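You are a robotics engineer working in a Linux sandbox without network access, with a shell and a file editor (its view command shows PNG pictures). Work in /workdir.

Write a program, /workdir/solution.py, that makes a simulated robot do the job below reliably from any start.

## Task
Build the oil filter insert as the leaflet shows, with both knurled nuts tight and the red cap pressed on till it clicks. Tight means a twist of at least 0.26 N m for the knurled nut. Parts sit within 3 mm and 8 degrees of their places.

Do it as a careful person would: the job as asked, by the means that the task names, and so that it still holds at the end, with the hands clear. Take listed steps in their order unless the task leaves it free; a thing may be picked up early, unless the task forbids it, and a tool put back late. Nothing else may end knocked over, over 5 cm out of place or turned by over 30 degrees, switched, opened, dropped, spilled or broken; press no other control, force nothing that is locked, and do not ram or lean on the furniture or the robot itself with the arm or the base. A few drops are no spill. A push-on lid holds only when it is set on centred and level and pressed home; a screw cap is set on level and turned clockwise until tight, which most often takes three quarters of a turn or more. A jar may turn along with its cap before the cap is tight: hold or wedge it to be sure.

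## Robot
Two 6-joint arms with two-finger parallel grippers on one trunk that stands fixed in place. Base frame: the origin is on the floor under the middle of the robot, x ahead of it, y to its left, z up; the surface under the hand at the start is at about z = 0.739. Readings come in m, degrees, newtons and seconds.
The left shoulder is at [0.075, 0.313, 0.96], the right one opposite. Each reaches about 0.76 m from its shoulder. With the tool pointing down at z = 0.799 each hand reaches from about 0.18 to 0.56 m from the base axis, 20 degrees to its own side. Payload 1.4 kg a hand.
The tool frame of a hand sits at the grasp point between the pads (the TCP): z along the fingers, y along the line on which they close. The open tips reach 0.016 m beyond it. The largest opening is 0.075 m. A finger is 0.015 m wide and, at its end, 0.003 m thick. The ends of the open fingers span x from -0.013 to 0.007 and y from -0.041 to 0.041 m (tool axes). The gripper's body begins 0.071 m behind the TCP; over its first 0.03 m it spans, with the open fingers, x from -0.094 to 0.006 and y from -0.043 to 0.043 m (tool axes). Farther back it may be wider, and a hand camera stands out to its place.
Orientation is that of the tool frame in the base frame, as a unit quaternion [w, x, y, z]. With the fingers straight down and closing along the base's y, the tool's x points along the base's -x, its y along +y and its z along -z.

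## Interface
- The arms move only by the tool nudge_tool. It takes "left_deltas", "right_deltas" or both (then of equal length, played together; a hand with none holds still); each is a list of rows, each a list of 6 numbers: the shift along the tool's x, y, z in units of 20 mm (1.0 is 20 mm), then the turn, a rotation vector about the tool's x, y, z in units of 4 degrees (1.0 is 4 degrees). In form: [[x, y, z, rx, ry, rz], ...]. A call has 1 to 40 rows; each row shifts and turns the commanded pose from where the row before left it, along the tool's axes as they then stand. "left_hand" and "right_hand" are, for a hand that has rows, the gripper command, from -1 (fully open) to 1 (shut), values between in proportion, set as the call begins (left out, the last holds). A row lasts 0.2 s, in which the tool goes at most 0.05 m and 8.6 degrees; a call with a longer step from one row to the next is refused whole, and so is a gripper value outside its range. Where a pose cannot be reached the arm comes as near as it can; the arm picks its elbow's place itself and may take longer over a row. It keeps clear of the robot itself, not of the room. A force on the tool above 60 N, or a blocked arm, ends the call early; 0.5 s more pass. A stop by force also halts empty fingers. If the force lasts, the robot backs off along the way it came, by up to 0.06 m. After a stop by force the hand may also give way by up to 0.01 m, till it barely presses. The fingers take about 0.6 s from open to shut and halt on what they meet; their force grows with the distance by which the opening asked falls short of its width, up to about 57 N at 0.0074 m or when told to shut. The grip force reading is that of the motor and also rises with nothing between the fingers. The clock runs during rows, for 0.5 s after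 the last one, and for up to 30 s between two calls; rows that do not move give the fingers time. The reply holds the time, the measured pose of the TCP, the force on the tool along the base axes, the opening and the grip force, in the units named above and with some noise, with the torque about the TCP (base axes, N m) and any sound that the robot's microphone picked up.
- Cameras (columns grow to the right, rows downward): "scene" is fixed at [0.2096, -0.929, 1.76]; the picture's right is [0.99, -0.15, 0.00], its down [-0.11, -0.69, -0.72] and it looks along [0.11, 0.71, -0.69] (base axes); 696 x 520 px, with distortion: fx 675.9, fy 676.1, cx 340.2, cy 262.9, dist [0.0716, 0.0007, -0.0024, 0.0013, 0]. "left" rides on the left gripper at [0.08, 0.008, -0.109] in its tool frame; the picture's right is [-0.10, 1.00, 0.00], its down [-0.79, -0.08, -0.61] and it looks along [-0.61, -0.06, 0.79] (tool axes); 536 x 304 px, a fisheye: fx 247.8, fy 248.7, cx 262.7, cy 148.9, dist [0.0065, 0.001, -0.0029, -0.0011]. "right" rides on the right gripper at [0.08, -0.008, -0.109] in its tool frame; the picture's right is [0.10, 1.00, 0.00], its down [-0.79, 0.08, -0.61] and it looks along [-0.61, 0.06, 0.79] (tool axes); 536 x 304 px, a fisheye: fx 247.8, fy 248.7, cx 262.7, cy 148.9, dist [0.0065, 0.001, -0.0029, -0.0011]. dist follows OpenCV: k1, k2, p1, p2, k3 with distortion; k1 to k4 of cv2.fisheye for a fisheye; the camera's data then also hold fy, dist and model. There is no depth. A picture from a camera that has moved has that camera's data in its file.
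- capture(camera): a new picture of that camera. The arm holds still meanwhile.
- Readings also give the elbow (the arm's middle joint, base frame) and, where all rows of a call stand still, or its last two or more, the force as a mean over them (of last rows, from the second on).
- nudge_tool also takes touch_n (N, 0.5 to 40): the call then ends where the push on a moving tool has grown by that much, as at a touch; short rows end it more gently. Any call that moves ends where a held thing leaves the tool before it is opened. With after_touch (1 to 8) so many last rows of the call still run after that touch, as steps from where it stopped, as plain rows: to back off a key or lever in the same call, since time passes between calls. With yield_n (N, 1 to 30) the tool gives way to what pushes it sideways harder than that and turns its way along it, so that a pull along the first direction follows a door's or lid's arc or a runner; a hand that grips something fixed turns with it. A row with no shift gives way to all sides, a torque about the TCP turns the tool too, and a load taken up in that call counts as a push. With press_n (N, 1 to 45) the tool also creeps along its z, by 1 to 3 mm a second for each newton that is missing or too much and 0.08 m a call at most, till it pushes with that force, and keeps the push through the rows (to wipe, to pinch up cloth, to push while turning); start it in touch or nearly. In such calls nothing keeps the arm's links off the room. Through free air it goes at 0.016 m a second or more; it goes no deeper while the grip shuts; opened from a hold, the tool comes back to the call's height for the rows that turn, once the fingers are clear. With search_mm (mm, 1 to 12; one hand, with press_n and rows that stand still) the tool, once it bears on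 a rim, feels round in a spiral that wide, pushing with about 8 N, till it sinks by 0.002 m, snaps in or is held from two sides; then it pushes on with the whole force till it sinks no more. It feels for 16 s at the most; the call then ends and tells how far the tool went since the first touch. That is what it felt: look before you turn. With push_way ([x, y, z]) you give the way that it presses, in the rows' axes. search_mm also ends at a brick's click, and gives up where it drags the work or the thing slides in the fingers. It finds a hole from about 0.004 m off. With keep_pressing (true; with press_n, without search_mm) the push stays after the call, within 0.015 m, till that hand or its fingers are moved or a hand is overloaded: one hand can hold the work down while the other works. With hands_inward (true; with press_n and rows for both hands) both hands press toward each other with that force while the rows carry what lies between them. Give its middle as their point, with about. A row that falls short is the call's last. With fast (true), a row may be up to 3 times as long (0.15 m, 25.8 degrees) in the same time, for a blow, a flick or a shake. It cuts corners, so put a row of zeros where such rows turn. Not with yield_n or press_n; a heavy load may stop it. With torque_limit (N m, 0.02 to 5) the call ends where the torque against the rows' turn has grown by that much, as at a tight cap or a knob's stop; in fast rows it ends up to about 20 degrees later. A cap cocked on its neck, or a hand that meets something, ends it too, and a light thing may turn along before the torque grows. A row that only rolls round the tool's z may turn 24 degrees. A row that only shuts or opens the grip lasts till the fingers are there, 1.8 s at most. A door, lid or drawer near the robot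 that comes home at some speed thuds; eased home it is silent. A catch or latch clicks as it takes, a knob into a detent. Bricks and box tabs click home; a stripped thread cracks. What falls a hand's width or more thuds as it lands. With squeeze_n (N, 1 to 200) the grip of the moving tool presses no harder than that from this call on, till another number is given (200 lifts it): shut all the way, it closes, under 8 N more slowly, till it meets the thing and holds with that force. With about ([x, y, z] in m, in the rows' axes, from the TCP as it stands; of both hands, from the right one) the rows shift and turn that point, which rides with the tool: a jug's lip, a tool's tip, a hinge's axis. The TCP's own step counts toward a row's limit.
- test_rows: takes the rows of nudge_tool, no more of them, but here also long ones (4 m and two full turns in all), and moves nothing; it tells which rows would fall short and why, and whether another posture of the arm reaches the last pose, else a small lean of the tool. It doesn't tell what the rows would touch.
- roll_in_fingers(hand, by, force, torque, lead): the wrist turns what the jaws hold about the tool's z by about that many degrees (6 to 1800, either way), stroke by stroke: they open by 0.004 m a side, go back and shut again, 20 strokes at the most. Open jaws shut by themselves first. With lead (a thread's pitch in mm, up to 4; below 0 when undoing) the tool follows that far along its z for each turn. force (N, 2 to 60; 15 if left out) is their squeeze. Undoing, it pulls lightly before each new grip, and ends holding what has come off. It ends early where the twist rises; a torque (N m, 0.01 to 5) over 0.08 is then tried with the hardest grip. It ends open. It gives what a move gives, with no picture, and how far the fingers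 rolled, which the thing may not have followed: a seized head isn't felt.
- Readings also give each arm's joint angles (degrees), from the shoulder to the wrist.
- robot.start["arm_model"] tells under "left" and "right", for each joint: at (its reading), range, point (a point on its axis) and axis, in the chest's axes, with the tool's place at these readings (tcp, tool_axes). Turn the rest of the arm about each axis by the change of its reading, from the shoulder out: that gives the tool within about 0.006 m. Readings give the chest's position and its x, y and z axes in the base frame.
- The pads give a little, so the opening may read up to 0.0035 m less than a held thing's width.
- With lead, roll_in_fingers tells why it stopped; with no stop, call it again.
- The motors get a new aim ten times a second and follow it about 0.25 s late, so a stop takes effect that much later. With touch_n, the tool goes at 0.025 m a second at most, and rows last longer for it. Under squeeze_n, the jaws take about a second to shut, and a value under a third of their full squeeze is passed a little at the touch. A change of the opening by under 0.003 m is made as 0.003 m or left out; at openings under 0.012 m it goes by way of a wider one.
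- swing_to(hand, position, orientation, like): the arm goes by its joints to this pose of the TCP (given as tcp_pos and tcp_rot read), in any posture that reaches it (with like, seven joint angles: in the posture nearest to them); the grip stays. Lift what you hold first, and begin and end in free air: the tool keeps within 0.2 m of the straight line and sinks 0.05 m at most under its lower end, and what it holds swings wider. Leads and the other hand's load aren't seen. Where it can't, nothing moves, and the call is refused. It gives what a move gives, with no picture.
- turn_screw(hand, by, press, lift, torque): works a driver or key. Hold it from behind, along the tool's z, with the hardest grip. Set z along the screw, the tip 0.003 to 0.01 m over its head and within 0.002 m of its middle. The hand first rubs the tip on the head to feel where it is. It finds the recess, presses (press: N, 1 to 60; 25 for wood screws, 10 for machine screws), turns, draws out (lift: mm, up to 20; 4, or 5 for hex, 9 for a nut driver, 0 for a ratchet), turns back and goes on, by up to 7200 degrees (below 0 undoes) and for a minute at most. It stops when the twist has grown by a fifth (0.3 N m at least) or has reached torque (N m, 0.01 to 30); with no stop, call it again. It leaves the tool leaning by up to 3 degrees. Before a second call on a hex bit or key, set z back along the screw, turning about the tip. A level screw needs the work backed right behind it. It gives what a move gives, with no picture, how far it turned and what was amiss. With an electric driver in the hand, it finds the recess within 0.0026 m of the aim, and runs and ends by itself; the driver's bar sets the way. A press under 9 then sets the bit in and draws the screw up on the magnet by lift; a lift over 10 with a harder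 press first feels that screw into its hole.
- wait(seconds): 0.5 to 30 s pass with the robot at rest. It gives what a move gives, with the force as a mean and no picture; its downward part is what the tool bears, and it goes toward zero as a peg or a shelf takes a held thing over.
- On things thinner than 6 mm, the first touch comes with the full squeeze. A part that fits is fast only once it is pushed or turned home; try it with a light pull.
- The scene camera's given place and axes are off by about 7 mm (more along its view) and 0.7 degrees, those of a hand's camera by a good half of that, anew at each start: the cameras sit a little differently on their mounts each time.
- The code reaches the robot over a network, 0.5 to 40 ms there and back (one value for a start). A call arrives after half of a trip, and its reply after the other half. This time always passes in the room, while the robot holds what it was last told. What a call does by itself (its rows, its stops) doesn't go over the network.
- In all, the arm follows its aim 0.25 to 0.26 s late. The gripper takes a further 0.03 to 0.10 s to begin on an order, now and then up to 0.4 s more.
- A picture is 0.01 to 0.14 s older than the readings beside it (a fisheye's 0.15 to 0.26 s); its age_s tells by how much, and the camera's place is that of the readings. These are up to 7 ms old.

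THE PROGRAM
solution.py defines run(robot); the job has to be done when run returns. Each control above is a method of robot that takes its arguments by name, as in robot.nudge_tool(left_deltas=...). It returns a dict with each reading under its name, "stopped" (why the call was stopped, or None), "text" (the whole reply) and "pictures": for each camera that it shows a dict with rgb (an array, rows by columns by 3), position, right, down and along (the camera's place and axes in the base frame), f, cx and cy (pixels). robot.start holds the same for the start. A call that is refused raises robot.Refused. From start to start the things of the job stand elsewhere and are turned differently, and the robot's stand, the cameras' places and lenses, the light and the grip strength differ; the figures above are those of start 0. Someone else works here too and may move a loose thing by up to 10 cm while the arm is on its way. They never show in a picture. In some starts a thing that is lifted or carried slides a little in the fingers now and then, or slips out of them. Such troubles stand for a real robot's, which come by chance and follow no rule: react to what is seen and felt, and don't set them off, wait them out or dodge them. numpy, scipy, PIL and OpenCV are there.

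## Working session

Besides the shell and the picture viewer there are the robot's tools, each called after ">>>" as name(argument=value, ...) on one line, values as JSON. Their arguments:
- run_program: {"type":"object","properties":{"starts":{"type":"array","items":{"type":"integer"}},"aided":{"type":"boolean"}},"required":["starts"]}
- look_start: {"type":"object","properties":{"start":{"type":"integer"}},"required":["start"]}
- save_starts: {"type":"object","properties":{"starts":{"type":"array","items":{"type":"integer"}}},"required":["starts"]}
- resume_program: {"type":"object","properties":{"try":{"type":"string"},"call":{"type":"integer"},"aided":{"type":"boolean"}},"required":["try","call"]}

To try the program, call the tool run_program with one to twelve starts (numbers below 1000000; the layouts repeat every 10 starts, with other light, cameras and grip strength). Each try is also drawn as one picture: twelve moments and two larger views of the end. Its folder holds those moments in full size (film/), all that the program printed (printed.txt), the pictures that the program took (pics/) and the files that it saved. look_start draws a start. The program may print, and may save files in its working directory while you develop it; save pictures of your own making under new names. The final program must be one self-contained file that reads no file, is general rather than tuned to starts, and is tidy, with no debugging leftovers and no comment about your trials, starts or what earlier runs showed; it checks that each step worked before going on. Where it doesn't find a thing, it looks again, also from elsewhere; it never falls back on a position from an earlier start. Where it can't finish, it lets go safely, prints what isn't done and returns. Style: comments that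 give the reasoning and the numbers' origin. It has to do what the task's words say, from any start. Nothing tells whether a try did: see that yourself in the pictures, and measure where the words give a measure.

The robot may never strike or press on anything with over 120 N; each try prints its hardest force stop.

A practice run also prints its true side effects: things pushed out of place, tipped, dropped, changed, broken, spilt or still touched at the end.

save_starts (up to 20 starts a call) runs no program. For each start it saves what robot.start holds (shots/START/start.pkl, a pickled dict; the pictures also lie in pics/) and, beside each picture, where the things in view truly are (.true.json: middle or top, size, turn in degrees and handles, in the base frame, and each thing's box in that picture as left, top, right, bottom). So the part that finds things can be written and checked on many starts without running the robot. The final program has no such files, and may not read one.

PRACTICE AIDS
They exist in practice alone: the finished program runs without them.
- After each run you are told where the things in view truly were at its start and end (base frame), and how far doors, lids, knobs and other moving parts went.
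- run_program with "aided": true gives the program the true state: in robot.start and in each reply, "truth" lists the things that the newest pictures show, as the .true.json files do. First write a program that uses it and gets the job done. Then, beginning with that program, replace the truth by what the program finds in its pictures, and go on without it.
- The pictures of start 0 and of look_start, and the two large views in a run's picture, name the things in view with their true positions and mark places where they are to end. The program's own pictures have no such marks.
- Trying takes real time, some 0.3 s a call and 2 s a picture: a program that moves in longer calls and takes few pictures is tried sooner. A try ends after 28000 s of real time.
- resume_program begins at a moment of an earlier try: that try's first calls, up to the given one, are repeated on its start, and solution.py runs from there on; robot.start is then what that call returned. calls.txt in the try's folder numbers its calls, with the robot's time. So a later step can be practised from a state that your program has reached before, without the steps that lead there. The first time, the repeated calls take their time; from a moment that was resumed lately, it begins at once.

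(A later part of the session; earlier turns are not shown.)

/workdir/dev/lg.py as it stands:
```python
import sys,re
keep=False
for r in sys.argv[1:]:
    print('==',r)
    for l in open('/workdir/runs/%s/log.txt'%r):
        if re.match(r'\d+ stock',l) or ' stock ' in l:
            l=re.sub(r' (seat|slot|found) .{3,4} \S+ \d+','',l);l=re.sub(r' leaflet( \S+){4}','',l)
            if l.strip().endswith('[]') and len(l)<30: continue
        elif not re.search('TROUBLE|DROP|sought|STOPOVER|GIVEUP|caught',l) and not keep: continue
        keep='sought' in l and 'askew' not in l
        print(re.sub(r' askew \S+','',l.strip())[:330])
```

>>> run_program(starts=[50,51,52,53,54,55,56,57,58,59], aided=true)

```text
start 50: the program ran to its end; ended at 1477 s after 733 calls; force stops 0; side effects: none; picture: runs/056_start50/film.png
truly, at the start (base frame, m): filter candle middle [0.41, 0.287, 0.811], turned -86.0 degrees; filter candle middle [0.465, 0.291, 0.811], turned -86.0 degrees; filter candle middle [0.414, 0.231, 0.811], turned -86.0 degrees; filter candle middle [0.47, 0.235, 0.811], turned -86.0 degrees; filter candle middle [0.38, -0.123, 0.811], turned -89.0 degrees; filter candle middle [0.436, -0.122, 0.811], turned -89.0 degrees; filter candle middle [0.381, -0.179, 0.811], turned -89.0 degrees; filter candle middle [0.437, -0.178, 0.811], turned -89.0 degrees; distance tube middle [0.312, 0.464, 0.821], turned -84.0 degrees; distance tube middle [0.324, 0.348, 0.821], turned -84.0 degrees; bronze bush middle [0.312, 0.239, 0.754], turned -147.0 degrees; drive shaft middle [0.318, 0.406, 0.826], turned -84.0 degrees; top plate middle [0.48, -0.3, 0.75], turned -93.0 degrees; gear wheel middle [0.312, 0.013, 0.746], turned 176.0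 degrees; retaining cap middle [0.409, 0.397, 0.747], turned -70.0 degrees; knurled nut middle [0.315, -0.076, 0.747], turned -8.0 degrees
truly, at the end (base frame, m): filter candle middle [0.442, 0.0, 0.827], turned -147.0 degrees; filter candle middle [0.435, 0.097, 0.827], turned -70.0 degrees; filter candle middle [0.529, 0.073, 0.827], turned -126.0 degrees; filter candle middle [0.506, 0.102, 0.827], turned -106.0 degrees; filter candle middle [0.533, 0.037, 0.827], turned -76.0 degrees; filter candle middle [0.416, 0.066, 0.827], turned -61.0 degrees; filter candle middle [0.419, 0.029, 0.827], turned -86.0 degrees; filter candle middle [0.513, 0.005, 0.827], turned -71.0 degrees; distance tube middle [0.47, 0.111, 0.829], turned -111.0 degrees; distance tube middle [0.479, -0.009, 0.829], turned -131.0 degrees; bronze bush middle [0.474, 0.051, 0.777], turned -162.0 degrees; drive shaft middle [0.475, 0.051, 0.846], turned -175.0 degrees; top plate middle [0.517, -0.118, 0.764], turned -88.0 degrees; gear wheel middle [0.312, 0.013, 0.746], turned 176.0 degrees; retaining cap middle [0.409, 0.397, 0.747], turned -70.0 degrees; knurled nut middle [0.315, -0.076, 0.747], turned -8.0 degrees
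Looking again, since the candle slipped out of the fingers.
Found a stray candle.
Looking again, since the top plate slipped out of the fingers.
GIVEUP top plate no loose top plate is to be seen

start 51: the program ran to its end; ended at 2147 s after 911 calls; force stops 0; side effects: cf candle on the floor; cf bush on the floor; picture: runs/056_start51/film.png
truly, at the start (base frame, m): filter candle middle [0.487, 0.209, 0.806], turned -94.0 degrees; filter candle middle [0.543, 0.205, 0.806], turned -94.0 degrees; filter candle middle [0.484, 0.153, 0.806], turned -94.0 degrees; filter candle middle [0.54, 0.149, 0.806], turned -94.0 degrees; filter candle middle [0.498, -0.123, 0.806], turned -103.0 degrees; filter candle middle [0.552, -0.135, 0.806], turned -103.0 degrees; filter candle middle [0.485, -0.177, 0.806], turned -103.0 degrees; filter candle middle [0.54, -0.19, 0.806], turned -103.0 degrees; distance tube middle [0.491, 0.444, 0.816], turned -116.0 degrees; distance tube middle [0.439, 0.34, 0.816], turned -116.0 degrees; bronze bush middle [0.631, 0.158, 0.749], turned -132.0 degrees; drive shaft middle [0.465, 0.392, 0.82], turned -116.0 degrees; top plate middle [0.524, -0.329, 0.745], turned -96.0 degrees; gear wheel middle [0.376, -0.211, 0.741], turned -92.0 degrees; retaining cap middle [0.686, 0.289, 0.742], turned 158.0 degrees; knurled nut middle [0.408, 0.106, 0.742], turned -160.0 degrees
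truly, at the end (base frame, m): filter candle middle [0.555, 0.05, 0.822], turned -74.0 degrees; filter candle middle [0.544, 0.205, 0.806], turned -94.0 degrees; filter candle middle [0.484, 0.153, 0.806], turned -94.0 degrees; filter candle middle [0.625, 0.046, 0.822], turned -142.0 degrees; filter candle middle [0.643, -0.023, 0.822], turned -79.0 degrees; filter candle middle [0.645, 0.015, 0.822], turned -36.0 degrees; filter candle middle [0.62, -0.051, 0.822], turned -89.0 degrees; distance tube middle [0.49, 0.444, 0.816], turned -116.0 degrees; distance tube middle [0.439, 0.34, 0.816], turned -116.0 degrees; drive shaft middle [0.578, -0.036, 0.783], turned -37.0 degrees; top plate middle [0.524, -0.329, 0.745], turned -96.0 degrees; gear wheel middle [0.376, -0.211, 0.741], turned -92.0 degrees; retaining cap middle [0.686, 0.289, 0.742], turned 158.0 degrees; knurled nut middle [0.408, 0.106, 0.742], turned -160.0 degrees; knurled nut middle [0.404, -0.142, 0.742], turned 104.0 degrees; candle holder middle [0.519, -0.156, 0.746], turned -103.0 degrees
Looking again, since the candle does not sit right in the fingers.
Looking again, since the candle slipped out of the fingers.
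Found a stray candle.
Looking again, since the fingers missed the candle.
Found a stray shaft.
Found a stray candle.
Found a stray shaft.
Looking again, since no loose bush is to be seen.
Found a stray shaft.
Found a stray candle.
Found a stray candle.
GIVEUP bush no loose bush is to be seen

start 52: the program ran to its end; ended at 2555 s after 1270 calls; force stops 0; side effects: none; picture: runs/056_start52/film.png
truly, at the start (base frame, m): filter candle middle [0.449, 0.291, 0.804], turned -92.0 degrees; filter candle middle [0.505, 0.288, 0.804], turned -92.0 degrees; filter candle middle [0.447, 0.235, 0.804], turned -92.0 degrees; filter candle middle [0.503, 0.232, 0.804], turned -92.0 degrees; filter candle middle [0.492, -0.105, 0.804], turned -83.0 degrees; filter candle middle [0.548, -0.098, 0.804], turned -83.0 degrees; filter candle middle [0.5, -0.161, 0.804], turned -83.0 degrees; filter candle middle [0.555, -0.154, 0.804], turned -83.0 degrees; distance tube middle [0.525, 0.481, 0.815], turned -101.0 degrees; distance tube middle [0.504, 0.367, 0.815], turned -101.0 degrees; bronze bush middle [0.426, 0.449, 0.747], turned -129.0 degrees; drive shaft middle [0.514, 0.424, 0.819], turned -101.0 degrees; top plate middle [0.529, -0.278, 0.744], turned -88.0 degrees; gear wheel middle [0.393, -0.076, 0.74], turned 79.0 degrees; retaining cap middle [0.583, 0.219, 0.74], turned 79.0 degrees; knurled nut middle [0.527, -0.04, 0.741], turned 82.0 degrees
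truly, at the end (base frame, m): filter candle middle [0.526, 0.115, 0.82], turned -76.0 degrees; filter candle middle [0.529, 0.018, 0.82], turned -120.0 degrees; filter candle middle [0.505, 0.085, 0.82], turned -25.0 degrees; filter candle middle [0.597, 0.117, 0.82], turned -94.0 degrees; filter candle middle [0.62, 0.089, 0.82], turned -77.0 degrees; filter candle middle [0.621, 0.051, 0.82], turned -114.0 degrees; filter candle middle [0.6, 0.02, 0.82], turned -70.0 degrees; filter candle middle [0.507, 0.048, 0.82], turned 1.0 degrees; distance tube middle [0.561, 0.127, 0.823], turned -176.0 degrees; distance tube middle [0.565, 0.007, 0.823], turned -124.0 degrees; bronze bush middle [0.563, 0.068, 0.77], turned 148.0 degrees; drive shaft middle [0.563, 0.068, 0.839], turned 146.0 degrees; top plate middle [0.564, 0.068, 0.884], turned -88.0 degrees; gear wheel middle [0.563, 0.067, 0.903], turned 142.0 degrees; retaining cap middle [0.563, 0.068, 0.918], turned 125.0 degrees; knurled nut middle [0.565, 0.008, 0.895], turned 35.0 degrees
Looking again, since the shaft slipped out of the fingers.
Found a stray shaft.
Looking again, since the candle slipped out of the fingers.
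Found a stray candle.
Looking again, since the nut is not where it should be.
Looking again, since the gear slipped out of the fingers.
Looking again, since the left arm was stopped in row 13 (left hand): the arm was blocked; the commanded pose is now the measured one.
Found a stray cap.
Looking again, since the left arm was stopped in row 13 (left hand): the arm was blocked; the commanded pose is now the measured one.
Looking again, since the left arm fell short.
The oil filter insert is built.

start 53: the program ran to its end; ended at 3192 s after 1509 calls; force stops 0; side effects: none; picture: runs/056_start53/film.png
truly, at the start (base frame, m): filter candle middle [0.373, 0.377, 0.802], turned -79.0 degrees; filter candle middle [0.428, 0.388, 0.802], turned -79.0 degrees; filter candle middle [0.384, 0.322, 0.802], turned -79.0 degrees; filter candle middle [0.439, 0.333, 0.802], turned -79.0 degrees; filter candle middle [0.471, -0.008, 0.802], turned -88.0 degrees; filter candle middle [0.527, -0.006, 0.802], turned -88.0 degrees; filter candle middle [0.474, -0.064, 0.802], turned -88.0 degrees; filter candle middle [0.53, -0.062, 0.802], turned -88.0 degrees; distance tube middle [0.377, 0.578, 0.813], turned -94.0 degrees; distance tube middle [0.368, 0.463, 0.813], turned -94.0 degrees; bronze bush middle [0.527, 0.344, 0.745], turned 39.0 degrees; drive shaft middle [0.372, 0.52, 0.817], turned -94.0 degrees; top plate middle [0.593, -0.191, 0.742], turned 13.0 degrees; gear wheel middle [0.355, -0.099, 0.738], turned -98.0 degrees; retaining cap middle [0.247, 0.508, 0.738], turned -43.0 degrees; knurled nut middle [0.426, -0.25, 0.739], turned -118.0 degrees
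truly, at the end (base frame, m): filter candle middle [0.509, 0.096, 0.818], turned -69.0 degrees; filter candle middle [0.415, 0.12, 0.818], turned -126.0 degrees; filter candle middle [0.437, 0.091, 0.818], turned -79.0 degrees; filter candle middle [0.412, 0.157, 0.818], turned -61.0 degrees; distance tube middle [0.475, 0.082, 0.821], turned -165.0 degrees; bronze bush middle [0.47, 0.142, 0.768], turned -65.0 degrees; drive shaft middle [0.47, 0.142, 0.837], turned -146.0 degrees; top plate middle [0.469, 0.142, 0.882], turned 94.0 degrees; gear wheel middle [0.457, 0.101, 0.9], turned 85.0 degrees; retaining cap middle [0.247, 0.508, 0.738], turned -43.0 degrees; knurled nut middle [0.474, 0.082, 0.892], turned -83.0 degrees; knurled nut middle [0.466, 0.202, 0.892], turned 43.0 degrees; shaft holder middle [0.372, 0.52, 0.759], turned -94.0 degrees; clamping nut middle [0.364, 0.648, 0.739], turned -86.0 degrees; clamping nut middle [0.434, 0.653, 0.739], turned -86.0 degrees; candle holder middle [0.406, 0.355, 0.743], turned -79.0 degrees
Looking again, since the bush slipped out of the fingers.
Found a stray bush.
Looking again, since the shaft slipped out of the fingers.
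Found a stray shaft.
Looking again, since the candle slipped out of the fingers.
Found a stray candle.
Looking again, since the nut is not where it should be.
Looking again, since the gear slipped out of the fingers.
Looking again, since no loose nut is to be seen.
GIVEUP nut no loose nut is to be seen
Looking again, since no loose nut is to be seen.
GIVEUP gear no loose gear is to be seen

start 54: the program ran to its end; ended at 2634 s after 1285 calls; force stops 0; side effects: cf candle on the floor; picture: runs/056_start54/film.png
truly, at the start (base frame, m): filter candle middle [0.325, 0.239, 0.807], turned -107.0 degrees; filter candle middle [0.378, 0.223, 0.807], turned -107.0 degrees; filter candle middle [0.308, 0.186, 0.807], turned -107.0 degrees; filter candle middle [0.362, 0.169, 0.807], turned -107.0 degrees; filter candle middle [0.452, -0.162, 0.807], turned -92.0 degrees; filter candle middle [0.508, -0.164, 0.807], turned -92.0 degrees; filter candle middle [0.45, -0.218, 0.807], turned -92.0 degrees; filter candle middle [0.506, -0.22, 0.807], turned -92.0 degrees; distance tube middle [0.415, 0.426, 0.818], turned -75.0 degrees; distance tube middle [0.444, 0.314, 0.818], turned -75.0 degrees; bronze bush middle [0.561, 0.118, 0.75], turned -82.0 degrees; drive shaft middle [0.43, 0.37, 0.822], turned -75.0 degrees; top plate middle [0.439, -0.354, 0.747], turned -99.0 degrees; gear wheel middle [0.305, -0.094, 0.743], turned -133.0 degrees; retaining cap middle [0.326, 0.014, 0.743], turned -164.0 degrees; knurled nut middle [0.303, -0.349, 0.744], turned 39.0 degrees
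truly, at the end (base frame, m): filter candle middle [0.515, 0.042, 0.823], turned -143.0 degrees; filter candle middle [0.535, 0.01, 0.823], turned -148.0 degrees; filter candle middle [0.438, -0.05, 0.823], turned -71.0 degrees; filter candle middle [0.445, 0.047, 0.823], turned -85.0 degrees; filter candle middle [-0.504, -0.879, 0.007], turned -13.0 degrees; filter candle middle [0.533, -0.027, 0.823], turned -64.0 degrees; filter candle middle [0.421, 0.018, 0.823], turned -77.0 degrees; filter candle middle [0.509, -0.055, 0.823], turned -70.0 degrees; distance tube middle [0.482, 0.055, 0.826], turned -114.0 degrees; top plate middle [0.477, -0.004, 0.887], turned -94.0 degrees; gear wheel middle [0.477, -0.004, 0.906], turned 99.0 degrees; retaining cap middle [0.477, -0.004, 0.921], turned -165.0 degrees; knurled nut middle [0.472, -0.064, 0.898], turned 113.0 degrees; knurled nut middle [0.481, 0.055, 0.898], turned 131.0 degrees; red hydraulic hose middle [0.339, -0.473, 0.741]; shaft holder middle [0.429, 0.37, 0.764], turned -75.0 degrees
Looking again, since the bush is not where it should be.
Looking again, since the candle slipped out of the fingers.
Found a stray candle.
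Looking again, since the candle is not where it should be.
Found a stray candle.
Looking again, since the fingers missed the candle.
Found a stray candle.
GIVEUP candle the candle is not where it should be
Looking again, since the candle is not where it should be.
Looking again, since the gear slipped out of the fingers.
Looking again, since the cap slipped out of the fingers.
Found a stray cap.
Looking again, since the right arm was stopped in row 13 (right hand): the arm was blocked; the commanded pose is now the measured one.
Looking again, since the right arm fell short.
The oil filter insert is built.

start 55: the program ran to its end; ended at 1984 s after 1034 calls; force stops 0; side effects: none; picture: runs/056_start55/film.png
truly, at the start (base frame, m): filter candle middle [0.449, 0.222, 0.809], turned -86.0 degrees; filter candle middle [0.504, 0.227, 0.809], turned -86.0 degrees; filter candle middle [0.453, 0.167, 0.809], turned -86.0 degrees; filter candle middle [0.509, 0.171, 0.809], turned -86.0 degrees; filter candle middle [0.376, -0.137, 0.809], turned -101.0 degrees; filter candle middle [0.431, -0.148, 0.809], turned -101.0 degrees; filter candle middle [0.365, -0.192, 0.809], turned -101.0 degrees; filter candle middle [0.42, -0.203, 0.809], turned -101.0 degrees; distance tube middle [0.472, 0.423, 0.819], turned -123.0 degrees; distance tube middle [0.408, 0.326, 0.819], turned -123.0 degrees; bronze bush middle [0.608, 0.251, 0.752], turned -173.0 degrees; drive shaft middle [0.44, 0.374, 0.823], turned -123.0 degrees; top plate middle [0.529, -0.34, 0.748], turned 98.0 degrees; gear wheel middle [0.367, 0.057, 0.744], turned 125.0 degrees; retaining cap middle [0.385, 0.173, 0.745], turned -123.0 degrees; knurled nut middle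 [0.578, 0.191, 0.745], turned 106.0 degrees
truly, at the end (base frame, m): filter candle middle [0.597, 0.032, 0.825], turned -114.0 degrees; filter candle middle [0.482, 0.002, 0.825], turned 65.0 degrees; filter candle middle [0.595, -0.006, 0.825], turned -94.0 degrees; filter candle middle [0.508, 0.067, 0.825], turned -69.0 degrees; filter candle middle [0.578, 0.063, 0.825], turned -69.0 degrees; filter candle middle [0.484, 0.039, 0.825], turned -84.0 degrees; filter candle middle [0.572, -0.034, 0.825], turned -93.0 degrees; filter candle middle [0.502, -0.029, 0.825], turned -129.0 degrees; distance tube middle [0.536, -0.043, 0.827], turned -169.0 degrees; distance tube middle [0.544, 0.076, 0.827], turned 167.0 degrees; bronze bush middle [0.54, 0.016, 0.775], turned 35.0 degrees; drive shaft middle [0.54, 0.016, 0.843], turned 175.0 degrees; top plate middle [0.539, 0.017, 0.888], turned 87.0 degrees; gear wheel middle [0.539, 0.016, 0.907], turned 172.0 degrees; retaining cap middle [0.54, 0.016, 0.922], turned -110.0 degrees; knurled nut middle [0.543, 0.077, 0.899], turned 90.0 degrees
Looking again, since the bush slipped out of the fingers.
Found a stray bush.
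Looking again, since the candle slipped out of the fingers.
Found a stray candle.
Looking again, since the nut slipped out of the fingers.
Looking again, since the gear slipped out of the fingers.
Looking again, since the cap slipped out of the fingers.
The oil filter insert is built.

start 56: the program ran to its end; ended at 630 s after 269 calls; force stops 0; side effects: none; picture: runs/056_start56/film.png
truly, at the start (base frame, m): filter candle middle [0.467, 0.229, 0.809], turned -103.0 degrees; filter candle middle [0.521, 0.216, 0.809], turned -103.0 degrees; filter candle middle [0.454, 0.174, 0.809], turned -103.0 degrees; filter candle middle [0.509, 0.162, 0.809], turned -103.0 degrees; filter candle middle [0.424, -0.158, 0.809], turned -87.0 degrees; filter candle middle [0.48, -0.155, 0.809], turned -87.0 degrees; filter candle middle [0.427, -0.214, 0.809], turned -87.0 degrees; filter candle middle [0.482, -0.211, 0.809], turned -87.0 degrees; distance tube middle [0.567, 0.418, 0.82], turned -94.0 degrees; distance tube middle [0.559, 0.302, 0.82], turned -94.0 degrees; bronze bush middle [0.383, 0.063, 0.752], turned -48.0 degrees; drive shaft middle [0.563, 0.36, 0.824], turned -94.0 degrees; top plate middle [0.616, -0.35, 0.748], turned 3.0 degrees; gear wheel middle [0.385, -0.041, 0.744], turned -11.0 degrees; retaining cap middle [0.467, 0.347, 0.745], turned -15.0 degrees; knurled nut middle [0.456, 0.099, 0.745], turned 171.0 degrees
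truly, at the end (base frame, m): filter candle middle [0.467, 0.229, 0.809], turned -103.0 degrees; filter candle middle [0.521, 0.216, 0.809], turned -103.0 degrees; filter candle middle [0.454, 0.174, 0.809], turned -103.0 degrees; filter candle middle [0.509, 0.162, 0.809], turned -103.0 degrees; filter candle middle [0.424, -0.158, 0.809], turned -87.0 degrees; filter candle middle [0.48, -0.155, 0.809], turned -87.0 degrees; filter candle middle [0.427, -0.214, 0.809], turned -87.0 degrees; filter candle middle [0.482, -0.211, 0.809], turned -87.0 degrees; distance tube middle [0.567, 0.418, 0.82], turned -94.0 degrees; distance tube middle [0.559, 0.302, 0.82], turned -94.0 degrees; bronze bush middle [0.468, -0.001, 0.753], turned -72.0 degrees; drive shaft middle [0.563, 0.36, 0.824], turned -94.0 degrees; top plate middle [0.616, -0.35, 0.748], turned 3.0 degrees; gear wheel middle [0.385, -0.041, 0.744], turned -11.0 degrees; retaining cap middle [0.467, 0.347, 0.745], turned -15.0 degrees; knurled nut middle [0.456, 0.099, 0.745], turned 171.0 degrees
Looking again, since the bush slipped out of the fingers.
GIVEUP bush no loose bush is to be seen

start 57: the program ran to its end; ended at 621 s after 285 calls; force stops 0; side effects: none; picture: runs/056_start57/film.png
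truly, at the start (base frame, m): filter candle middle [0.372, 0.3, 0.815], turned -92.0 degrees; filter candle middle [0.428, 0.298, 0.815], turned -92.0 degrees; filter candle middle [0.37, 0.244, 0.815], turned -92.0 degrees; filter candle middle [0.426, 0.242, 0.815], turned -92.0 degrees; filter candle middle [0.489, -0.063, 0.815], turned -73.0 degrees; filter candle middle [0.543, -0.047, 0.815], turned -73.0 degrees; filter candle middle [0.506, -0.117, 0.815], turned -73.0 degrees; filter candle middle [0.56, -0.1, 0.815], turned -73.0 degrees; distance tube middle [0.535, 0.511, 0.825], turned -84.0 degrees; distance tube middle [0.547, 0.396, 0.825], turned -84.0 degrees; bronze bush middle [0.33, 0.011, 0.758], turned 0.0 degrees; drive shaft middle [0.541, 0.454, 0.83], turned -84.0 degrees; top plate middle [0.496, -0.264, 0.754], turned 108.0 degrees; gear wheel middle [0.347, -0.24, 0.75], turned 151.0 degrees; retaining cap middle [0.577, 0.26, 0.751], turned 59.0 degrees; knurled nut middle [0.427, -0.043, 0.751], turned 101.0 degrees
truly, at the end (base frame, m): filter candle middle [0.372, 0.3, 0.815], turned -92.0 degrees; filter candle middle [0.428, 0.298, 0.815], turned -92.0 degrees; filter candle middle [0.37, 0.244, 0.815], turned -92.0 degrees; filter candle middle [0.426, 0.242, 0.815], turned -92.0 degrees; filter candle middle [0.489, -0.063, 0.815], turned -73.0 degrees; filter candle middle [0.543, -0.047, 0.815], turned -73.0 degrees; filter candle middle [0.506, -0.117, 0.815], turned -73.0 degrees; filter candle middle [0.56, -0.1, 0.815], turned -73.0 degrees; distance tube middle [0.535, 0.511, 0.825], turned -84.0 degrees; distance tube middle [0.547, 0.396, 0.825], turned -84.0 degrees; bronze bush middle [0.524, 0.093, 0.781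], turned 109.0 degrees; drive shaft middle [0.499, 0.368, 0.824], turned -84.0 degrees; top plate middle [0.496, -0.264, 0.754], turned 108.0 degrees; gear wheel middle [0.347, -0.24, 0.75], turned 151.0 degrees; retaining cap middle [0.577, 0.26, 0.751], turned 59.0 degrees; knurled nut middle [0.427, -0.043, 0.751], turned 101.0 degrees
Looking again, since the bush slipped out of the fingers.
Found a stray bush.
Looking again, since the shaft slipped out of the fingers.
Found a stray shaft.
GIVEUP shaft no hand can bring a shaft to its place

start 58: the program ran to its end; ended at 1695 s after 814 calls; force stops 1, the hardest at 62 N; side effects: none; picture: runs/056_start58/film.png
truly, at the start (base frame, m): filter candle middle [0.413, 0.223, 0.81], turned -73.0 degrees; filter candle middle [0.467, 0.239, 0.81], turned -73.0 degrees; filter candle middle [0.429, 0.169, 0.81], turned -73.0 degrees; filter candle middle [0.483, 0.185, 0.81], turned -73.0 degrees; filter candle middle [0.418, -0.133, 0.81], turned -87.0 degrees; filter candle middle [0.474, -0.13, 0.81], turned -87.0 degrees; filter candle middle [0.421, -0.189, 0.81], turned -87.0 degrees; filter candle middle [0.477, -0.186, 0.81], turned -87.0 degrees; distance tube middle [0.525, 0.437, 0.821], turned -58.0 degrees; distance tube middle [0.587, 0.339, 0.821], turned -58.0 degrees; bronze bush middle [0.427, 0.379, 0.753], turned 179.0 degrees; drive shaft middle [0.556, 0.388, 0.825], turned -58.0 degrees; top plate middle [0.53, -0.344, 0.749], turned -73.0 degrees; gear wheel middle [0.339, -0.216, 0.745], turned 96.0 degrees; retaining cap middle [0.321, 0.046, 0.746], turned 51.0 degrees; knurled nut middle [0.345, -0.008, 0.746], turned 63.0 degrees
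truly, at the end (base frame, m): filter candle middle [0.472, -0.045, 0.826], turned -99.0 degrees; filter candle middle [0.548, 0.049, 0.826], turned -78.0 degrees; filter candle middle [0.452, -0.013, 0.826], turned -118.0 degrees; filter candle middle [0.477, 0.053, 0.826], turned -58.0 degrees; filter candle middle [0.568, 0.017, 0.826], turned -88.0 degrees; filter candle middle [0.566, -0.019, 0.826], turned -43.0 degrees; filter candle middle [0.454, 0.024, 0.826], turned -57.0 degrees; filter candle middle [0.542, -0.048, 0.826], turned -69.0 degrees; distance tube middle [0.514, 0.062, 0.829], turned -135.0 degrees; distance tube middle [0.507, -0.058, 0.829], turned -87.0 degrees; bronze bush middle [0.51, -0.001, 0.786], turned -28.0 degrees; drive shaft middle [0.518, -0.033, 0.848], turned 77.0 degrees; top plate middle [0.531, -0.343, 0.749], turned -73.0 degrees; gear wheel middle [0.339, -0.216, 0.745], turned 96.0 degrees; retaining cap middle [0.321, 0.046, 0.746], turned 51.0 degrees; knurled nut middle [0.345, -0.008, 0.746], turned 63.0 degrees
Looking again, since the bush slipped out of the fingers.
Found a stray bush.
Looking again, since the right arm was stopped in row 4 (right hand): the force on the tool passed its limit at 62 N (the readings are from after the stop); the commanded pose is now the measured one.
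Found a stray shaft.
GIVEUP bush no loose bush is to be seen

start 59: the program ran to its end; ended at 1659 s after 861 calls; force stops 0; side effects: none; picture: runs/056_start59/film.png
truly, at the start (base frame, m): filter candle middle [0.502, 0.186, 0.812], turned -86.0 degrees; filter candle middle [0.558, 0.19, 0.812], turned -86.0 degrees; filter candle middle [0.506, 0.13, 0.812], turned -86.0 degrees; filter candle middle [0.562, 0.134, 0.812], turned -86.0 degrees; filter candle middle [0.382, -0.18, 0.812], turned -78.0 degrees; filter candle middle [0.437, -0.168, 0.812], turned -78.0 degrees; filter candle middle [0.394, -0.235, 0.812], turned -78.0 degrees; filter candle middle [0.448, -0.223, 0.812], turned -78.0 degrees; distance tube middle [0.493, 0.395, 0.823], turned -54.0 degrees; distance tube middle [0.561, 0.302, 0.823], turned -54.0 degrees; bronze bush middle [0.394, 0.274, 0.755], turned -54.0 degrees; drive shaft middle [0.527, 0.348, 0.827], turned -54.0 degrees; top plate middle [0.648, -0.341, 0.751], turned -169.0 degrees; gear wheel middle [0.503, -0.373, 0.747], turned -107.0 degrees; retaining cap middle [0.446, -0.061, 0.748], turned -177.0 degrees; knurled nut middle [0.482, 0.067, 0.748], turned -161.0 degrees
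truly, at the end (base frame, m): filter candle middle [0.502, -0.028, 0.828], turned -101.0 degrees; filter candle middle [0.53, -0.093, 0.828], turned -100.0 degrees; filter candle middle [0.506, -0.065, 0.828], turned -140.0 degrees; filter candle middle [0.619, -0.055, 0.828], turned -89.0 degrees; filter candle middle [0.522, 0.004, 0.828], turned -28.0 degrees; filter candle middle [0.6, -0.086, 0.828], turned -85.0 degrees; distance tube middle [0.566, -0.102, 0.831], turned -81.0 degrees; distance tube middle [0.556, 0.018, 0.831], turned -112.0 degrees; drive shaft middle [0.561, -0.041, 0.847], turned -138.0 degrees; top plate middle [0.561, -0.041, 0.892], turned -85.0 degrees; gear wheel middle [0.562, -0.04, 0.91], turned -138.0 degrees; retaining cap middle [0.719, -0.068, 0.749], turned -50.0 degrees; knurled nut middle [0.566, -0.101, 0.902], turned 168.0 degrees; knurled nut middle [0.555, 0.018, 0.902], turned 140.0 degrees; candle holder middle [0.416, -0.202, 0.752], turned -78.0 degrees; filter leaflet middle [0.837, -0.063, 0.883], turned -84.0 degrees
Looking again, since the bush slipped out of the fingers.
Looking again, since the cap slipped out of the fingers.
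Looking again, since the cap slipped out of the fingers.
Looking again, since the left arm fell short.
GIVEUP cap no hand can bring a cap to its place
```

```bash
cd /workdir; python3 dev/lg.py 056_start5{0,1,2,3} | cut -c1-300
```

```text
== 056_start50
215 candl l 20/98  seen -0.1,-0.5,0.2 83 at -0.0,-0.3,-0.1 grip 0.4,0.3,-1.0 76 B DROP 228 [-45. 212.  60.] TROUBLE 230 the candle slipped out of the fingers
279 stock 16 lacking ['candle']
sought cand -46.3,209.5,87.7 0 86289 candl l 20/98  seen -0.3,0.1,0.4 85 at 0.1,-0.7,-0.0 grip -0.0,0.5,-0.5 83 B grip -0.2,-0.2,0.2 74 B hover -0.6,-0.1,18.6 end 0.3,-0.5,0.1 seen -0.3,-0.3,-0.0 77
559 top p r 35/15  seen -0.4,0.6,0.6 91 at -0.4,0.2,-0.8 grip -0.2,0.4,-0.1 90  grip 0.0,-0.0,-0.0 89  DROP 574 [  26. -178.  206.] TROUBLE 576 the top plate slipped out of the fingers
626 stock 16 lacking ['top plate']
sought top  -26.5,58.9,51.5 2 30 sought top  29.0,-170.7,11.7 1 27 sought top  16.3,214.8,35.2 0 23705 stock 32 lacking ['top plate']
sought top  51.3,-164.2,11.3 1 25 sought top  20.7,35.7,49.1 4 28 sought top  43.9,73.7,47.7 24 28 GIVEUP 733 no loose top plate is to be seen
== 056_start51
109 bush l 35/23  seen -1.0,1.1,0.6 79 at -0.0,-0.1,-0.7 grip -0.2,-0.2,0.3 77  grip 0.0,-0.1,-0.3 84 B grip 0.2,0.0,-0.5 83 B hover 0.6,-0.5,18.7 caught 4.6,-2.1,16.7 end -0.3,1.2,-0.1 seen -0.4,1.3,0.2 85
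304 candl r 30/78  seen 0.8,-0.5,0.5 83 at 0.4,0.4,-0.7 grip 4.5,0.6,7.2 75 B grip -0.3,0.0,0.2 78 B DROP 320 [-36. -59.  84.] STILL HELD grip 5.9,-0.4,-13.8 49  TROUBLE 325 the candle does not sit right in the fingers
grip -0.5,-0.9,1.8 40 B TROUBLE 330 the candle slipped out of the fingers
380 stock 16 lacking ['candle']
sought cand -93.4,11.2,19.3 90 36 sought cand 30.3,11.3,102.4 2 61400 candl r 50/112  seen -1.9,-4.9,-0.3 64 at -0.7,0.1,-1.2 TROUBLE 407 the fingers missed the candle
459 stock 16 lacking ['bush', 'shaft', 'candle']
sought bush -72.5,510.1,19.2 91 23 sought bush -68.6,99.3,19.4 88 30 sought bush 97.5,-12.0,14.1 69 36 sought shaf -88.1,8.9,18.0 92 40 sought shaf -7.4,-35.4,49.8 92 62 sought cand -35.0,30.4,102.9 2 54567 stock 32 lacking ['bush', 'shaft', 'candle']
sought bush 81.0,14.1,55.8 72 47 sought bush -74.1,517.3,16.8 70 23 sought bush 82.9,-3.7,58.1 89 40 sought shaf -85.5,51.2,16.5 94 43 sought shaf -6.1,-35.4,49.2 93 61 sought cand -95.9,14.1,18.7 90 36 sought cand 15.3,-56.9,104.0 0 49 sought cand -89.1,21.1,16.6 91 35 TROUBLE 643 no loose bush is 
695 stock 16 lacking ['bush', 'shaft', 'candle']
sought bush -64.0,98.0,21.2 96 31 sought bush -72.4,510.9,17.3 88 30 sought bush 59.6,34.7,58.5 85 44 sought shaf 75.4,-508.2,10.3 92 45 sought shaf -87.4,-48.7,15.6 93 40 sought shaf -6.1,-36.4,48.9 90 77 sought cand 69.8,-500.9,10.6 89 33 sought cand -90.8,-2.5,18.0 89 41 sought cand 12.2,-56.3,10
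sought bush -81.0,87.0,22.5 71 34 sought bush -31.0,-455.8,17.8 90 28 sought bush 95.5,-11.8,15.6 71 39 sought shaf 79.4,-513.4,8.9 95 42 sought shaf -90.8,10.3,17.0 94 43 sought shaf -22.4,-52.8,48.1 92 46 sought cand 77.2,-506.4,10.9 90 38 sought cand -38.0,23.7,103.2 3 53 GIVEUP 911 no loose bush
== 056_start52
109 bush l 25/23  seen -0.7,0.4,1.0 73 at -1.1,-0.1,-0.2 grip -0.3,-0.2,-0.1 73  grip -0.1,-0.3,0.1 72 B hover -0.3,0.5,19.1 end -0.2,-0.2,0.9 seen -0.5,0.4,0.6 87
136 shaft l 30/92  seen -0.4,0.3,-0.6 78 at 1.6,0.2,1.6 grip -0.5,-0.4,0.7 72  grip 0.1,-0.1,0.4 75  DROP 151 [-42.  56. 160.] TROUBLE 153 the shaft slipped out of the fingers
202 stock 16 lacking ['shaft']
sought shaf 80.2,-567.9,9.2 94 48 sought shaf -85.9,-15.2,16.4 94 37 sought shaf 83.1,-505.5,7.6 90 46281 stock 32 lacking ['shaft']
sought cap 95.5,142.0,5.3 179 83 sought shaf 23.6,152.2,9.8 92 58300 shaft l 115/70 STOPOVER seen 0.2,0.7,-0.4 58 at -1.3,-0.2,1.9 grip 0.0,-1.2,-0.7 70 B grip -0.0,0.0,0.0 72 B grip 0.3,0.0,-0.5 73  hover 0.2,0.7,3.1 end 0.8,-0.2,1.6 sought shaf -172.1,343.0,9.8 92 60
443 candl r 45/98  seen -0.5,0.8,0.1 70 at 0.0,-0.2,-0.2 grip -0.5,0.8,-0.0 86 B DROP 456 [   0. -206.   44.] TROUBLE 458 the candle slipped out of the fingers
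508 stock 16 lacking ['candle']
sought cap 95.6,141.7,5.2 179 87 sought cand 1.7,-277.6,27.4 102 79528 candl r 45/98  seen 0.4,0.2,0.2 88 at 0.3,-0.4,-0.0 grip 0.4,0.5,-0.6 84 B grip -0.1,0.1,0.1 82  hover 1.4,-0.1,17.7 end 0.6,0.5,0.1 seen 0.1,0.3,0.0 84
sought cap 95.7,141.8,5.3 179 92785 top p r 45/15  seen -0.0,0.4,0.7 89 at 0.9,-0.6,-0.5 grip -0.4,0.3,-0.2 88  grip -0.0,-0.1,0.1 87  hover 0.6,-1.3,37.4 end 0.6,0.5,1.0 seen -0.7,0.5,0.0 83
812 nut l 25/9  seen 1.5,-5.4,-0.0 12 TROUBLE 816 the nut is not where it should be
sought nut -159.4,-80.1,7.3 0 83 sought cap 95.5,141.8,5.4 178 93884 nut l 25/9  seen 0.8,-1.4,-0.0 72 at 0.2,0.0,-0.1 grip 0.1,-0.7,-0.9 74  grip 0.1,-0.0,-0.1 79  hover -0.7,0.1,8.4 end 0.1,-0.2,1.7 seen 1.1,-0.0,0.8 79
935 gear l 35/8  seen 0.5,-0.3,0.1 91 at -1.1,0.3,-0.9 grip -0.0,-0.6,-0.5 87  grip 0.1,-0.0,-0.0 85  DROP 951 [-174. -137.   15.] TROUBLE 953 the gear slipped out of the fingers
sought cap 95.6,141.6,5.3 179 891012 gear l 35/8  seen -0.0,-0.5,0.3 97 at -0.2,0.5,-0.7 grip -0.6,-0.6,0.0 95  grip 0.0,-0.0,0.0 95  grip 0.1,0.1,-0.2 88  square 0.7,0.1,0.8 -8 73 grip 0.0,0.0,-0.0 86  square -0.1,0.9,0.2 3 72 grip -0.0,-0.0,-0.0 88  square -0.1,-0.6,-0.2 -5 67 hover -0.3,-1.3,17.2
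1053 cap l -130/8 STOPOVER seen -0.1,0.9,-0.0 97 at 0.8,0.2,0.5 grip -2.0,0.4,-1.5 61  grip 0.9,-1.0,2.8 72  hover 0.1,-0.9,2.5 end 0.5,0.1,1.1 sought cap -180.6,347.7,8.7 90 76
1086 cap l 60/8  seen 0.4,0.4,0.2 85 at 2.0,0.2,0.7 grip 0.4,-0.6,-0.9 87  grip 0.1,-0.0,-0.1 76  hover -0.8,-1.3,11.1 end 1.2,-0.2,-0.6 22 1.2,0.4,-1.7  TROUBLE 1111 the left arm was stopped in row 13 (left hand): the arm was blocked; the commanded pose is now the measured one
seen -1.2,-2.6,0.2 291164 stock 16 lacking ['cap']
sought cap 58.6,2.7,153.2 2 921174 cap l 60/8  seen -0.1,-0.4,-0.1 85 at 0.1,-0.2,0.9 grip 0.3,-0.8,-0.6 87  grip -0.3,0.1,0.3 83  hover -0.2,0.4,12.0 end 0.5,-0.0,0.2 22 -0.3,0.5,-1.9  TROUBLE 1199 the left arm was stopped in row 13 (left hand): the arm was blocked; the commanded pose is now the me
seen -0.9,0.9,-0.2 94 TROUBLE 1204 the left arm fell short
== 056_start53
109 bush l 15/23  seen -0.3,0.5,0.7 75 at -0.6,-0.0,-0.5 grip -1.0,-0.1,-0.2 80  DROP 122 [ 24.  16. 156.] TROUBLE 124 the bush slipped out of the fingers
173 stock 16 lacking ['bush']
sought bush -153.7,-10.6,15.9 73 69182 bush l 35/23  seen -0.7,1.3,0.1 70 at -0.9,1.4,-0.8 grip 1.1,-0.4,-1.0 75 B grip 0.9,0.2,-1.6 81 B hover -0.2,0.0,19.0 end 0.3,-0.2,0.0 seen 0.7,0.1,0.0 84
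209 shaft l 25/92  seen 0.6,0.1,-0.1 81 at 1.1,-0.1,0.2 grip -0.5,-0.3,-0.3 76  DROP 221 [ 14. 275. 100.] TROUBLE 223 the shaft slipped out of the fingers
272 stock 16 lacking ['shaft']
sought shaf -75.2,459.9,43.6 92 35 sought shaf -92.7,-16.2,18.6 92 40 sought shaf 91.7,97.5,10.4 90 45352 stock 32 lacking ['shaft']
sought shaf 68.7,174.5,9.8 93 75363 shaft l 65/70  seen -0.8,0.3,-0.4 66 at -0.3,0.4,1.0 grip -0.0,-0.7,-0.6 66  grip 0.0,-0.1,-0.3 74 B grip -0.2,-0.1,0.7 85  hover 0.0,-0.2,28.9 end 1.4,-0.2,0.0 seen 0.6,-0.2,-0.4 88
445 candl l 15/98  seen 0.2,-0.2,0.7 88 at -0.4,0.4,-1.4 grip 0.2,-0.9,-0.8 86 B DROP 457 [ 29. 138.  62.] TROUBLE 459 the candle slipped out of the fingers
508 stock 16 lacking ['candle']
sought cand 29.7,135.7,63.9 0 87518 candl l 15/98  seen 0.4,0.4,1.3 88 at -0.6,-0.4,0.3 grip 0.9,0.4,-1.0 86 B grip -0.0,-0.3,0.1 77 B hover -0.6,-0.6,18.6 end 0.6,0.3,0.2 seen 0.5,0.2,0.1 86
625 candl r 35/78  seen -0.8,0.7,0.6 88 at -1.0,0.0,-1.1 grip 0.4,0.1,-0.2 81 B grip 0.1,0.7,-0.3 64  hover -1.0,-1.1,15.2 caught 0.3,-0.2,10.1 end -0.2,0.4,0.2 seen -0.7,0.8,0.6 83
821 nut l 15/9  seen -2.6,-2.9,0.1 11 TROUBLE 825 the nut is not where it should be
sought nut -142.2,-38.3,7.8 1 78883 nut l 15/9  seen 1.0,-0.7,-0.1 85 at 0.7,-0.9,0.6 grip 0.3,-0.4,-0.6 79  grip -0.1,-0.0,0.1 87  hover 0.0,-0.3,12.4 end -0.0,0.0,1.7 seen 0.8,0.2,0.8 89
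935 gear l 15/8  seen -0.1,0.6,-0.5 92 at 1.1,0.0,-0.2 grip -0.6,-0.4,0.6 90  grip -0.1,-0.0,0.2 89  DROP 951 [ -3. -20. 215.] TROUBLE 953 the gear slipped out of the fingers
1002 stock 16 lacking ['gear']
sought gear -81.3,324.3,39.6 2 19 sought gear -65.5,443.8,39.7 1 17 sought gear -69.4,364.0,37.6 1 181080 stock 32 lacking ['nut', 'gear']
sought nut -98.7,470.7,6.9 174 28 sought nut 4.5,-468.1,13.9 90 37 sought nut 58.7,-108.5,12.6 86 40 sought gear -80.4,422.3,39.1 3 17 sought gear -79.9,326.5,38.1 3 18 sought gear -76.2,401.1,38.4 0 16 TROUBLE 1139 no loose nut is to be seen
1188 stock 16 lacking ['nut', 'gear']
sought nut 179.6,249.2,12.8 90 45 sought nut -111.1,-55.6,13.5 88 25 sought nut 16.2,-106.4,12.1 92 40 sought gear -81.8,337.8,38.4 4 20 sought gear -70.9,442.3,38.7 1 17 sought gear -75.3,398.9,40.1 3 161297 stock 32 lacking ['nut', 'gear']
sought nut 178.0,247.8,13.2 92 39 sought nut 14.1,-109.7,12.3 91 38 sought nut -89.1,-74.2,21.5 94 30 sought gear -75.3,320.9,39.5 1 17 sought gear -51.4,437.2,39.0 2 17 sought gear -69.3,411.9,40.3 1 20 GIVEUP 1354 no loose nut is to be seen
TROUBLE 1354 no loose nut is to be seen
1403 stock 16 lacking ['gear']
sought gear -81.3,329.0,38.5 1 18 sought gear -70.8,393.3,39.6 1 12 sought gear -51.6,423.7,39.0 3 221481 stock 32 lacking ['gear']
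sought gear -86.3,314.5,38.9 2 17 sought gear -55.4,379.8,38.9 5 14 sought gear -60.3,350.7,39.3 1 17 GIVEUP 1509 no loose gear is to be seen
```

```bash
cd /workdir && python3 dev/lg.py 056_start5{4,5,6,7,8,9} | grep -v "^[0-9]* stock" | sed -E 's/ (seen|at|grip|hover|end) -?[01]\.[0-9],-?[01]\.[0-9],[-0-9.]+( [6-9][0-9])?( B)?//g' | cut -c1-260
```

```text
== 056_start54
109 bush l 20/23  seen -4.0,-7.0,0.1 18 TROUBLE 113 the bush is not where it should be
sought bush 71.4,188.4,13.2 2 78172 bush l 15/23  at -2.1,0.3,-2.9
416 candl r 15/98  TROUBLE 428 the candle slipped out of the fingers
sought cand -90.0,3.4,17.1 89 34 sought cand -30.2,-20.0,103.7 2 53497 candl r 20/112  seen -5.0,-0.5,0.1 32 TROUBLE 501 the candle is not where it should be
sought cand -54.9,-13.5,102.9 1 49 sought cand 25.9,-18.5,104.6 2 56570 candl l 25/112  seen -1.0,2.2,-0.4 52 TROUBLE 577 the fingers missed the candle
sought cand 21.7,33.1,100.8 2 48 sought cand -24.1,-29.0,102.4 1 54647 candl r 30/112  35 GIVEUP 651 the candle is not where it should be
TROUBLE 651 the candle is not where it should be
894 gear l 25/8   DROP 907 [-76. -64. 204.] TROUBLE 909 the gear slipped out of the fingers
995 cap l 25/8   DROP 1008 [-15.  -5. 216.] TROUBLE 1010 the cap slipped out of the fingers
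sought cap 39.1,-455.9,8.1 90 46 sought cap -6.8,-16.2,182.4 3 44 sought cap -10.6,-450.9,8.4 92 301136 stock 32 lacking ['cap']
sought cap 47.6,-459.0,7.5 93 43 sought cap -15.6,-9.4,185.3 178 551154 cap l 115/8 STOPOVER seen 4.5,1.9,-0.1 93   sought cap -181.1,-127.7,8.7 90 70
1188 cap r 60/8    22 1.0,-0.9,-1.8  TROUBLE 1213 the right arm was stopped in row 13 (right hand): the arm was blocked; the commanded pose is now the measured one
seen -1.5,-0.2,-0.7 87 TROUBLE 1218 the right arm fell short
== 056_start55
109 bush l 35/23   DROP 122 [ 59. 209.  86.] TROUBLE 124 the bush slipped out of the fingers
sought bush 18.2,223.4,15.9 68 66184 bush l -45/23  grip 2.0,-0.2,-0.4 66 B caught 1.6,1.8,5.4 c
326 candl l 40/98  DROP 339 [-34. 205. 128.] TROUBLE 341 the candle slipped out of the fingers
sought cand -12.0,328.0,11.3 90 72400 candl l 40/98  
729 nut r 30/9   DROP 742 [  19. -132.  119.] TROUBLE 744 the nut slipped out of the fingers
sought nut 17.1,-128.2,7.1 1 77803 nut r 30/9   
828 gear r 35/8   DROP 840 [-123.   41.  147.] TROUBLE 842 the gear slipped out of the fingers
927 cap r 35/8   DROP 939 [-150.  145.   27.] TROUBLE 941 the cap slipped out of the fingers
sought cap -147.3,144.5,7.3 1 891002 cap r 35/8    22 -0.2,1.2,-2.4 snap
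== 056_start56
109 bush l 35/23  DROP 122 [-77.  18.  83.] TROUBLE 124 the bush slipped out of the fingers
sought bush -109.5,11.0,17.5 94 34 sought bush 105.1,11.5,17.9 94 29241 stock 32 lacking ['bush']
sought bush -105.1,11.9,17.8 85 43 sought bush 94.3,42.2,27.1 87 27 sought bush 98.1,61.0,19.7 158 28 GIVEUP 269 no loose bush is to be seen
== 056_start57
109 bush l 15/23  DROP 122 [-163.  -61.   39.] TROUBLE 124 the bush slipped out of the fingers
sought bush -182.4,-83.5,17.8 91 71183 bush l 55/23  
210 shaft l 25/92  DROP 225 [  5. 279. 111.] TROUBLE 227 the shaft slipped out of the fingers
sought shaf 83.3,-505.0,8.2 93 51 GIVEUP 285 no hand can bring a shaft to its place
== 056_start58
109 bush l 20/23   DROP 122 [-28.  18. 157.] TROUBLE 124 the bush slipped out of the fingers
sought bush -27.0,15.0,54.2 0 84183 bush l 25/23 
401 candl r 20/78  caught 7.9,8.7,16.4
570 top p r 30/15  at -2.1,-0.1,-2.1     TROUBLE 596 the right arm was stopped in row 4 (right hand): the force on the tool passed its limit at 62 N (the readings are from after the stop); the commanded p
grip -0.0,0.0,0.0 89  sought top  39.1,-344.1,10.5 0 90667 stock 16 lacking ['bush', 'shaft']
sought bush -2.0,-6.6,54.3 76 44 sought bush 43.0,-442.0,13.7 177 30 sought bush 102.2,39.6,16.0 91 41 sought shaf 85.7,-624.5,5.9 93 50755 stock 32 lacking ['bush', 'shaft']
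sought bush 9.8,-460.0,15.9 69 34 sought bush 68.8,-413.0,23.6 65 26 sought bush 75.7,25.8,54.7 69 41 sought shaf 79.4,-520.0,8.5 93 44 sought shaf -89.3,-16.2,16.9 93 44 sought shaf 77.0,-517.7,9.7 94 43 GIVEUP 814 no loose bush is to be seen
== 056_start59
109 bush l 35/23   TROUBLE 122 the bush slipped out of the fingers
sought bush -132.5,326.3,15.0 1 84181 bush l 35/23 
668 cap r 40/8   DROP 680 [-111.   -3.  114.] TROUBLE 682 the cap slipped out of the fingers
sought cap -111.7,-3.2,5.9 179 96741 cap l 150/8 STOPOVER   sought cap -181.3,144.3,8.5 89 77
775 cap l 60/8    22 -1.9,0.5,-2.1  TROUBLE 800 the cap slipped out of the fingers
TROUBLE 803 the left arm fell short
sought cap 155.6,-39.5,8.6 85 81 GIVEUP 861 no hand can bring a cap to its place
```

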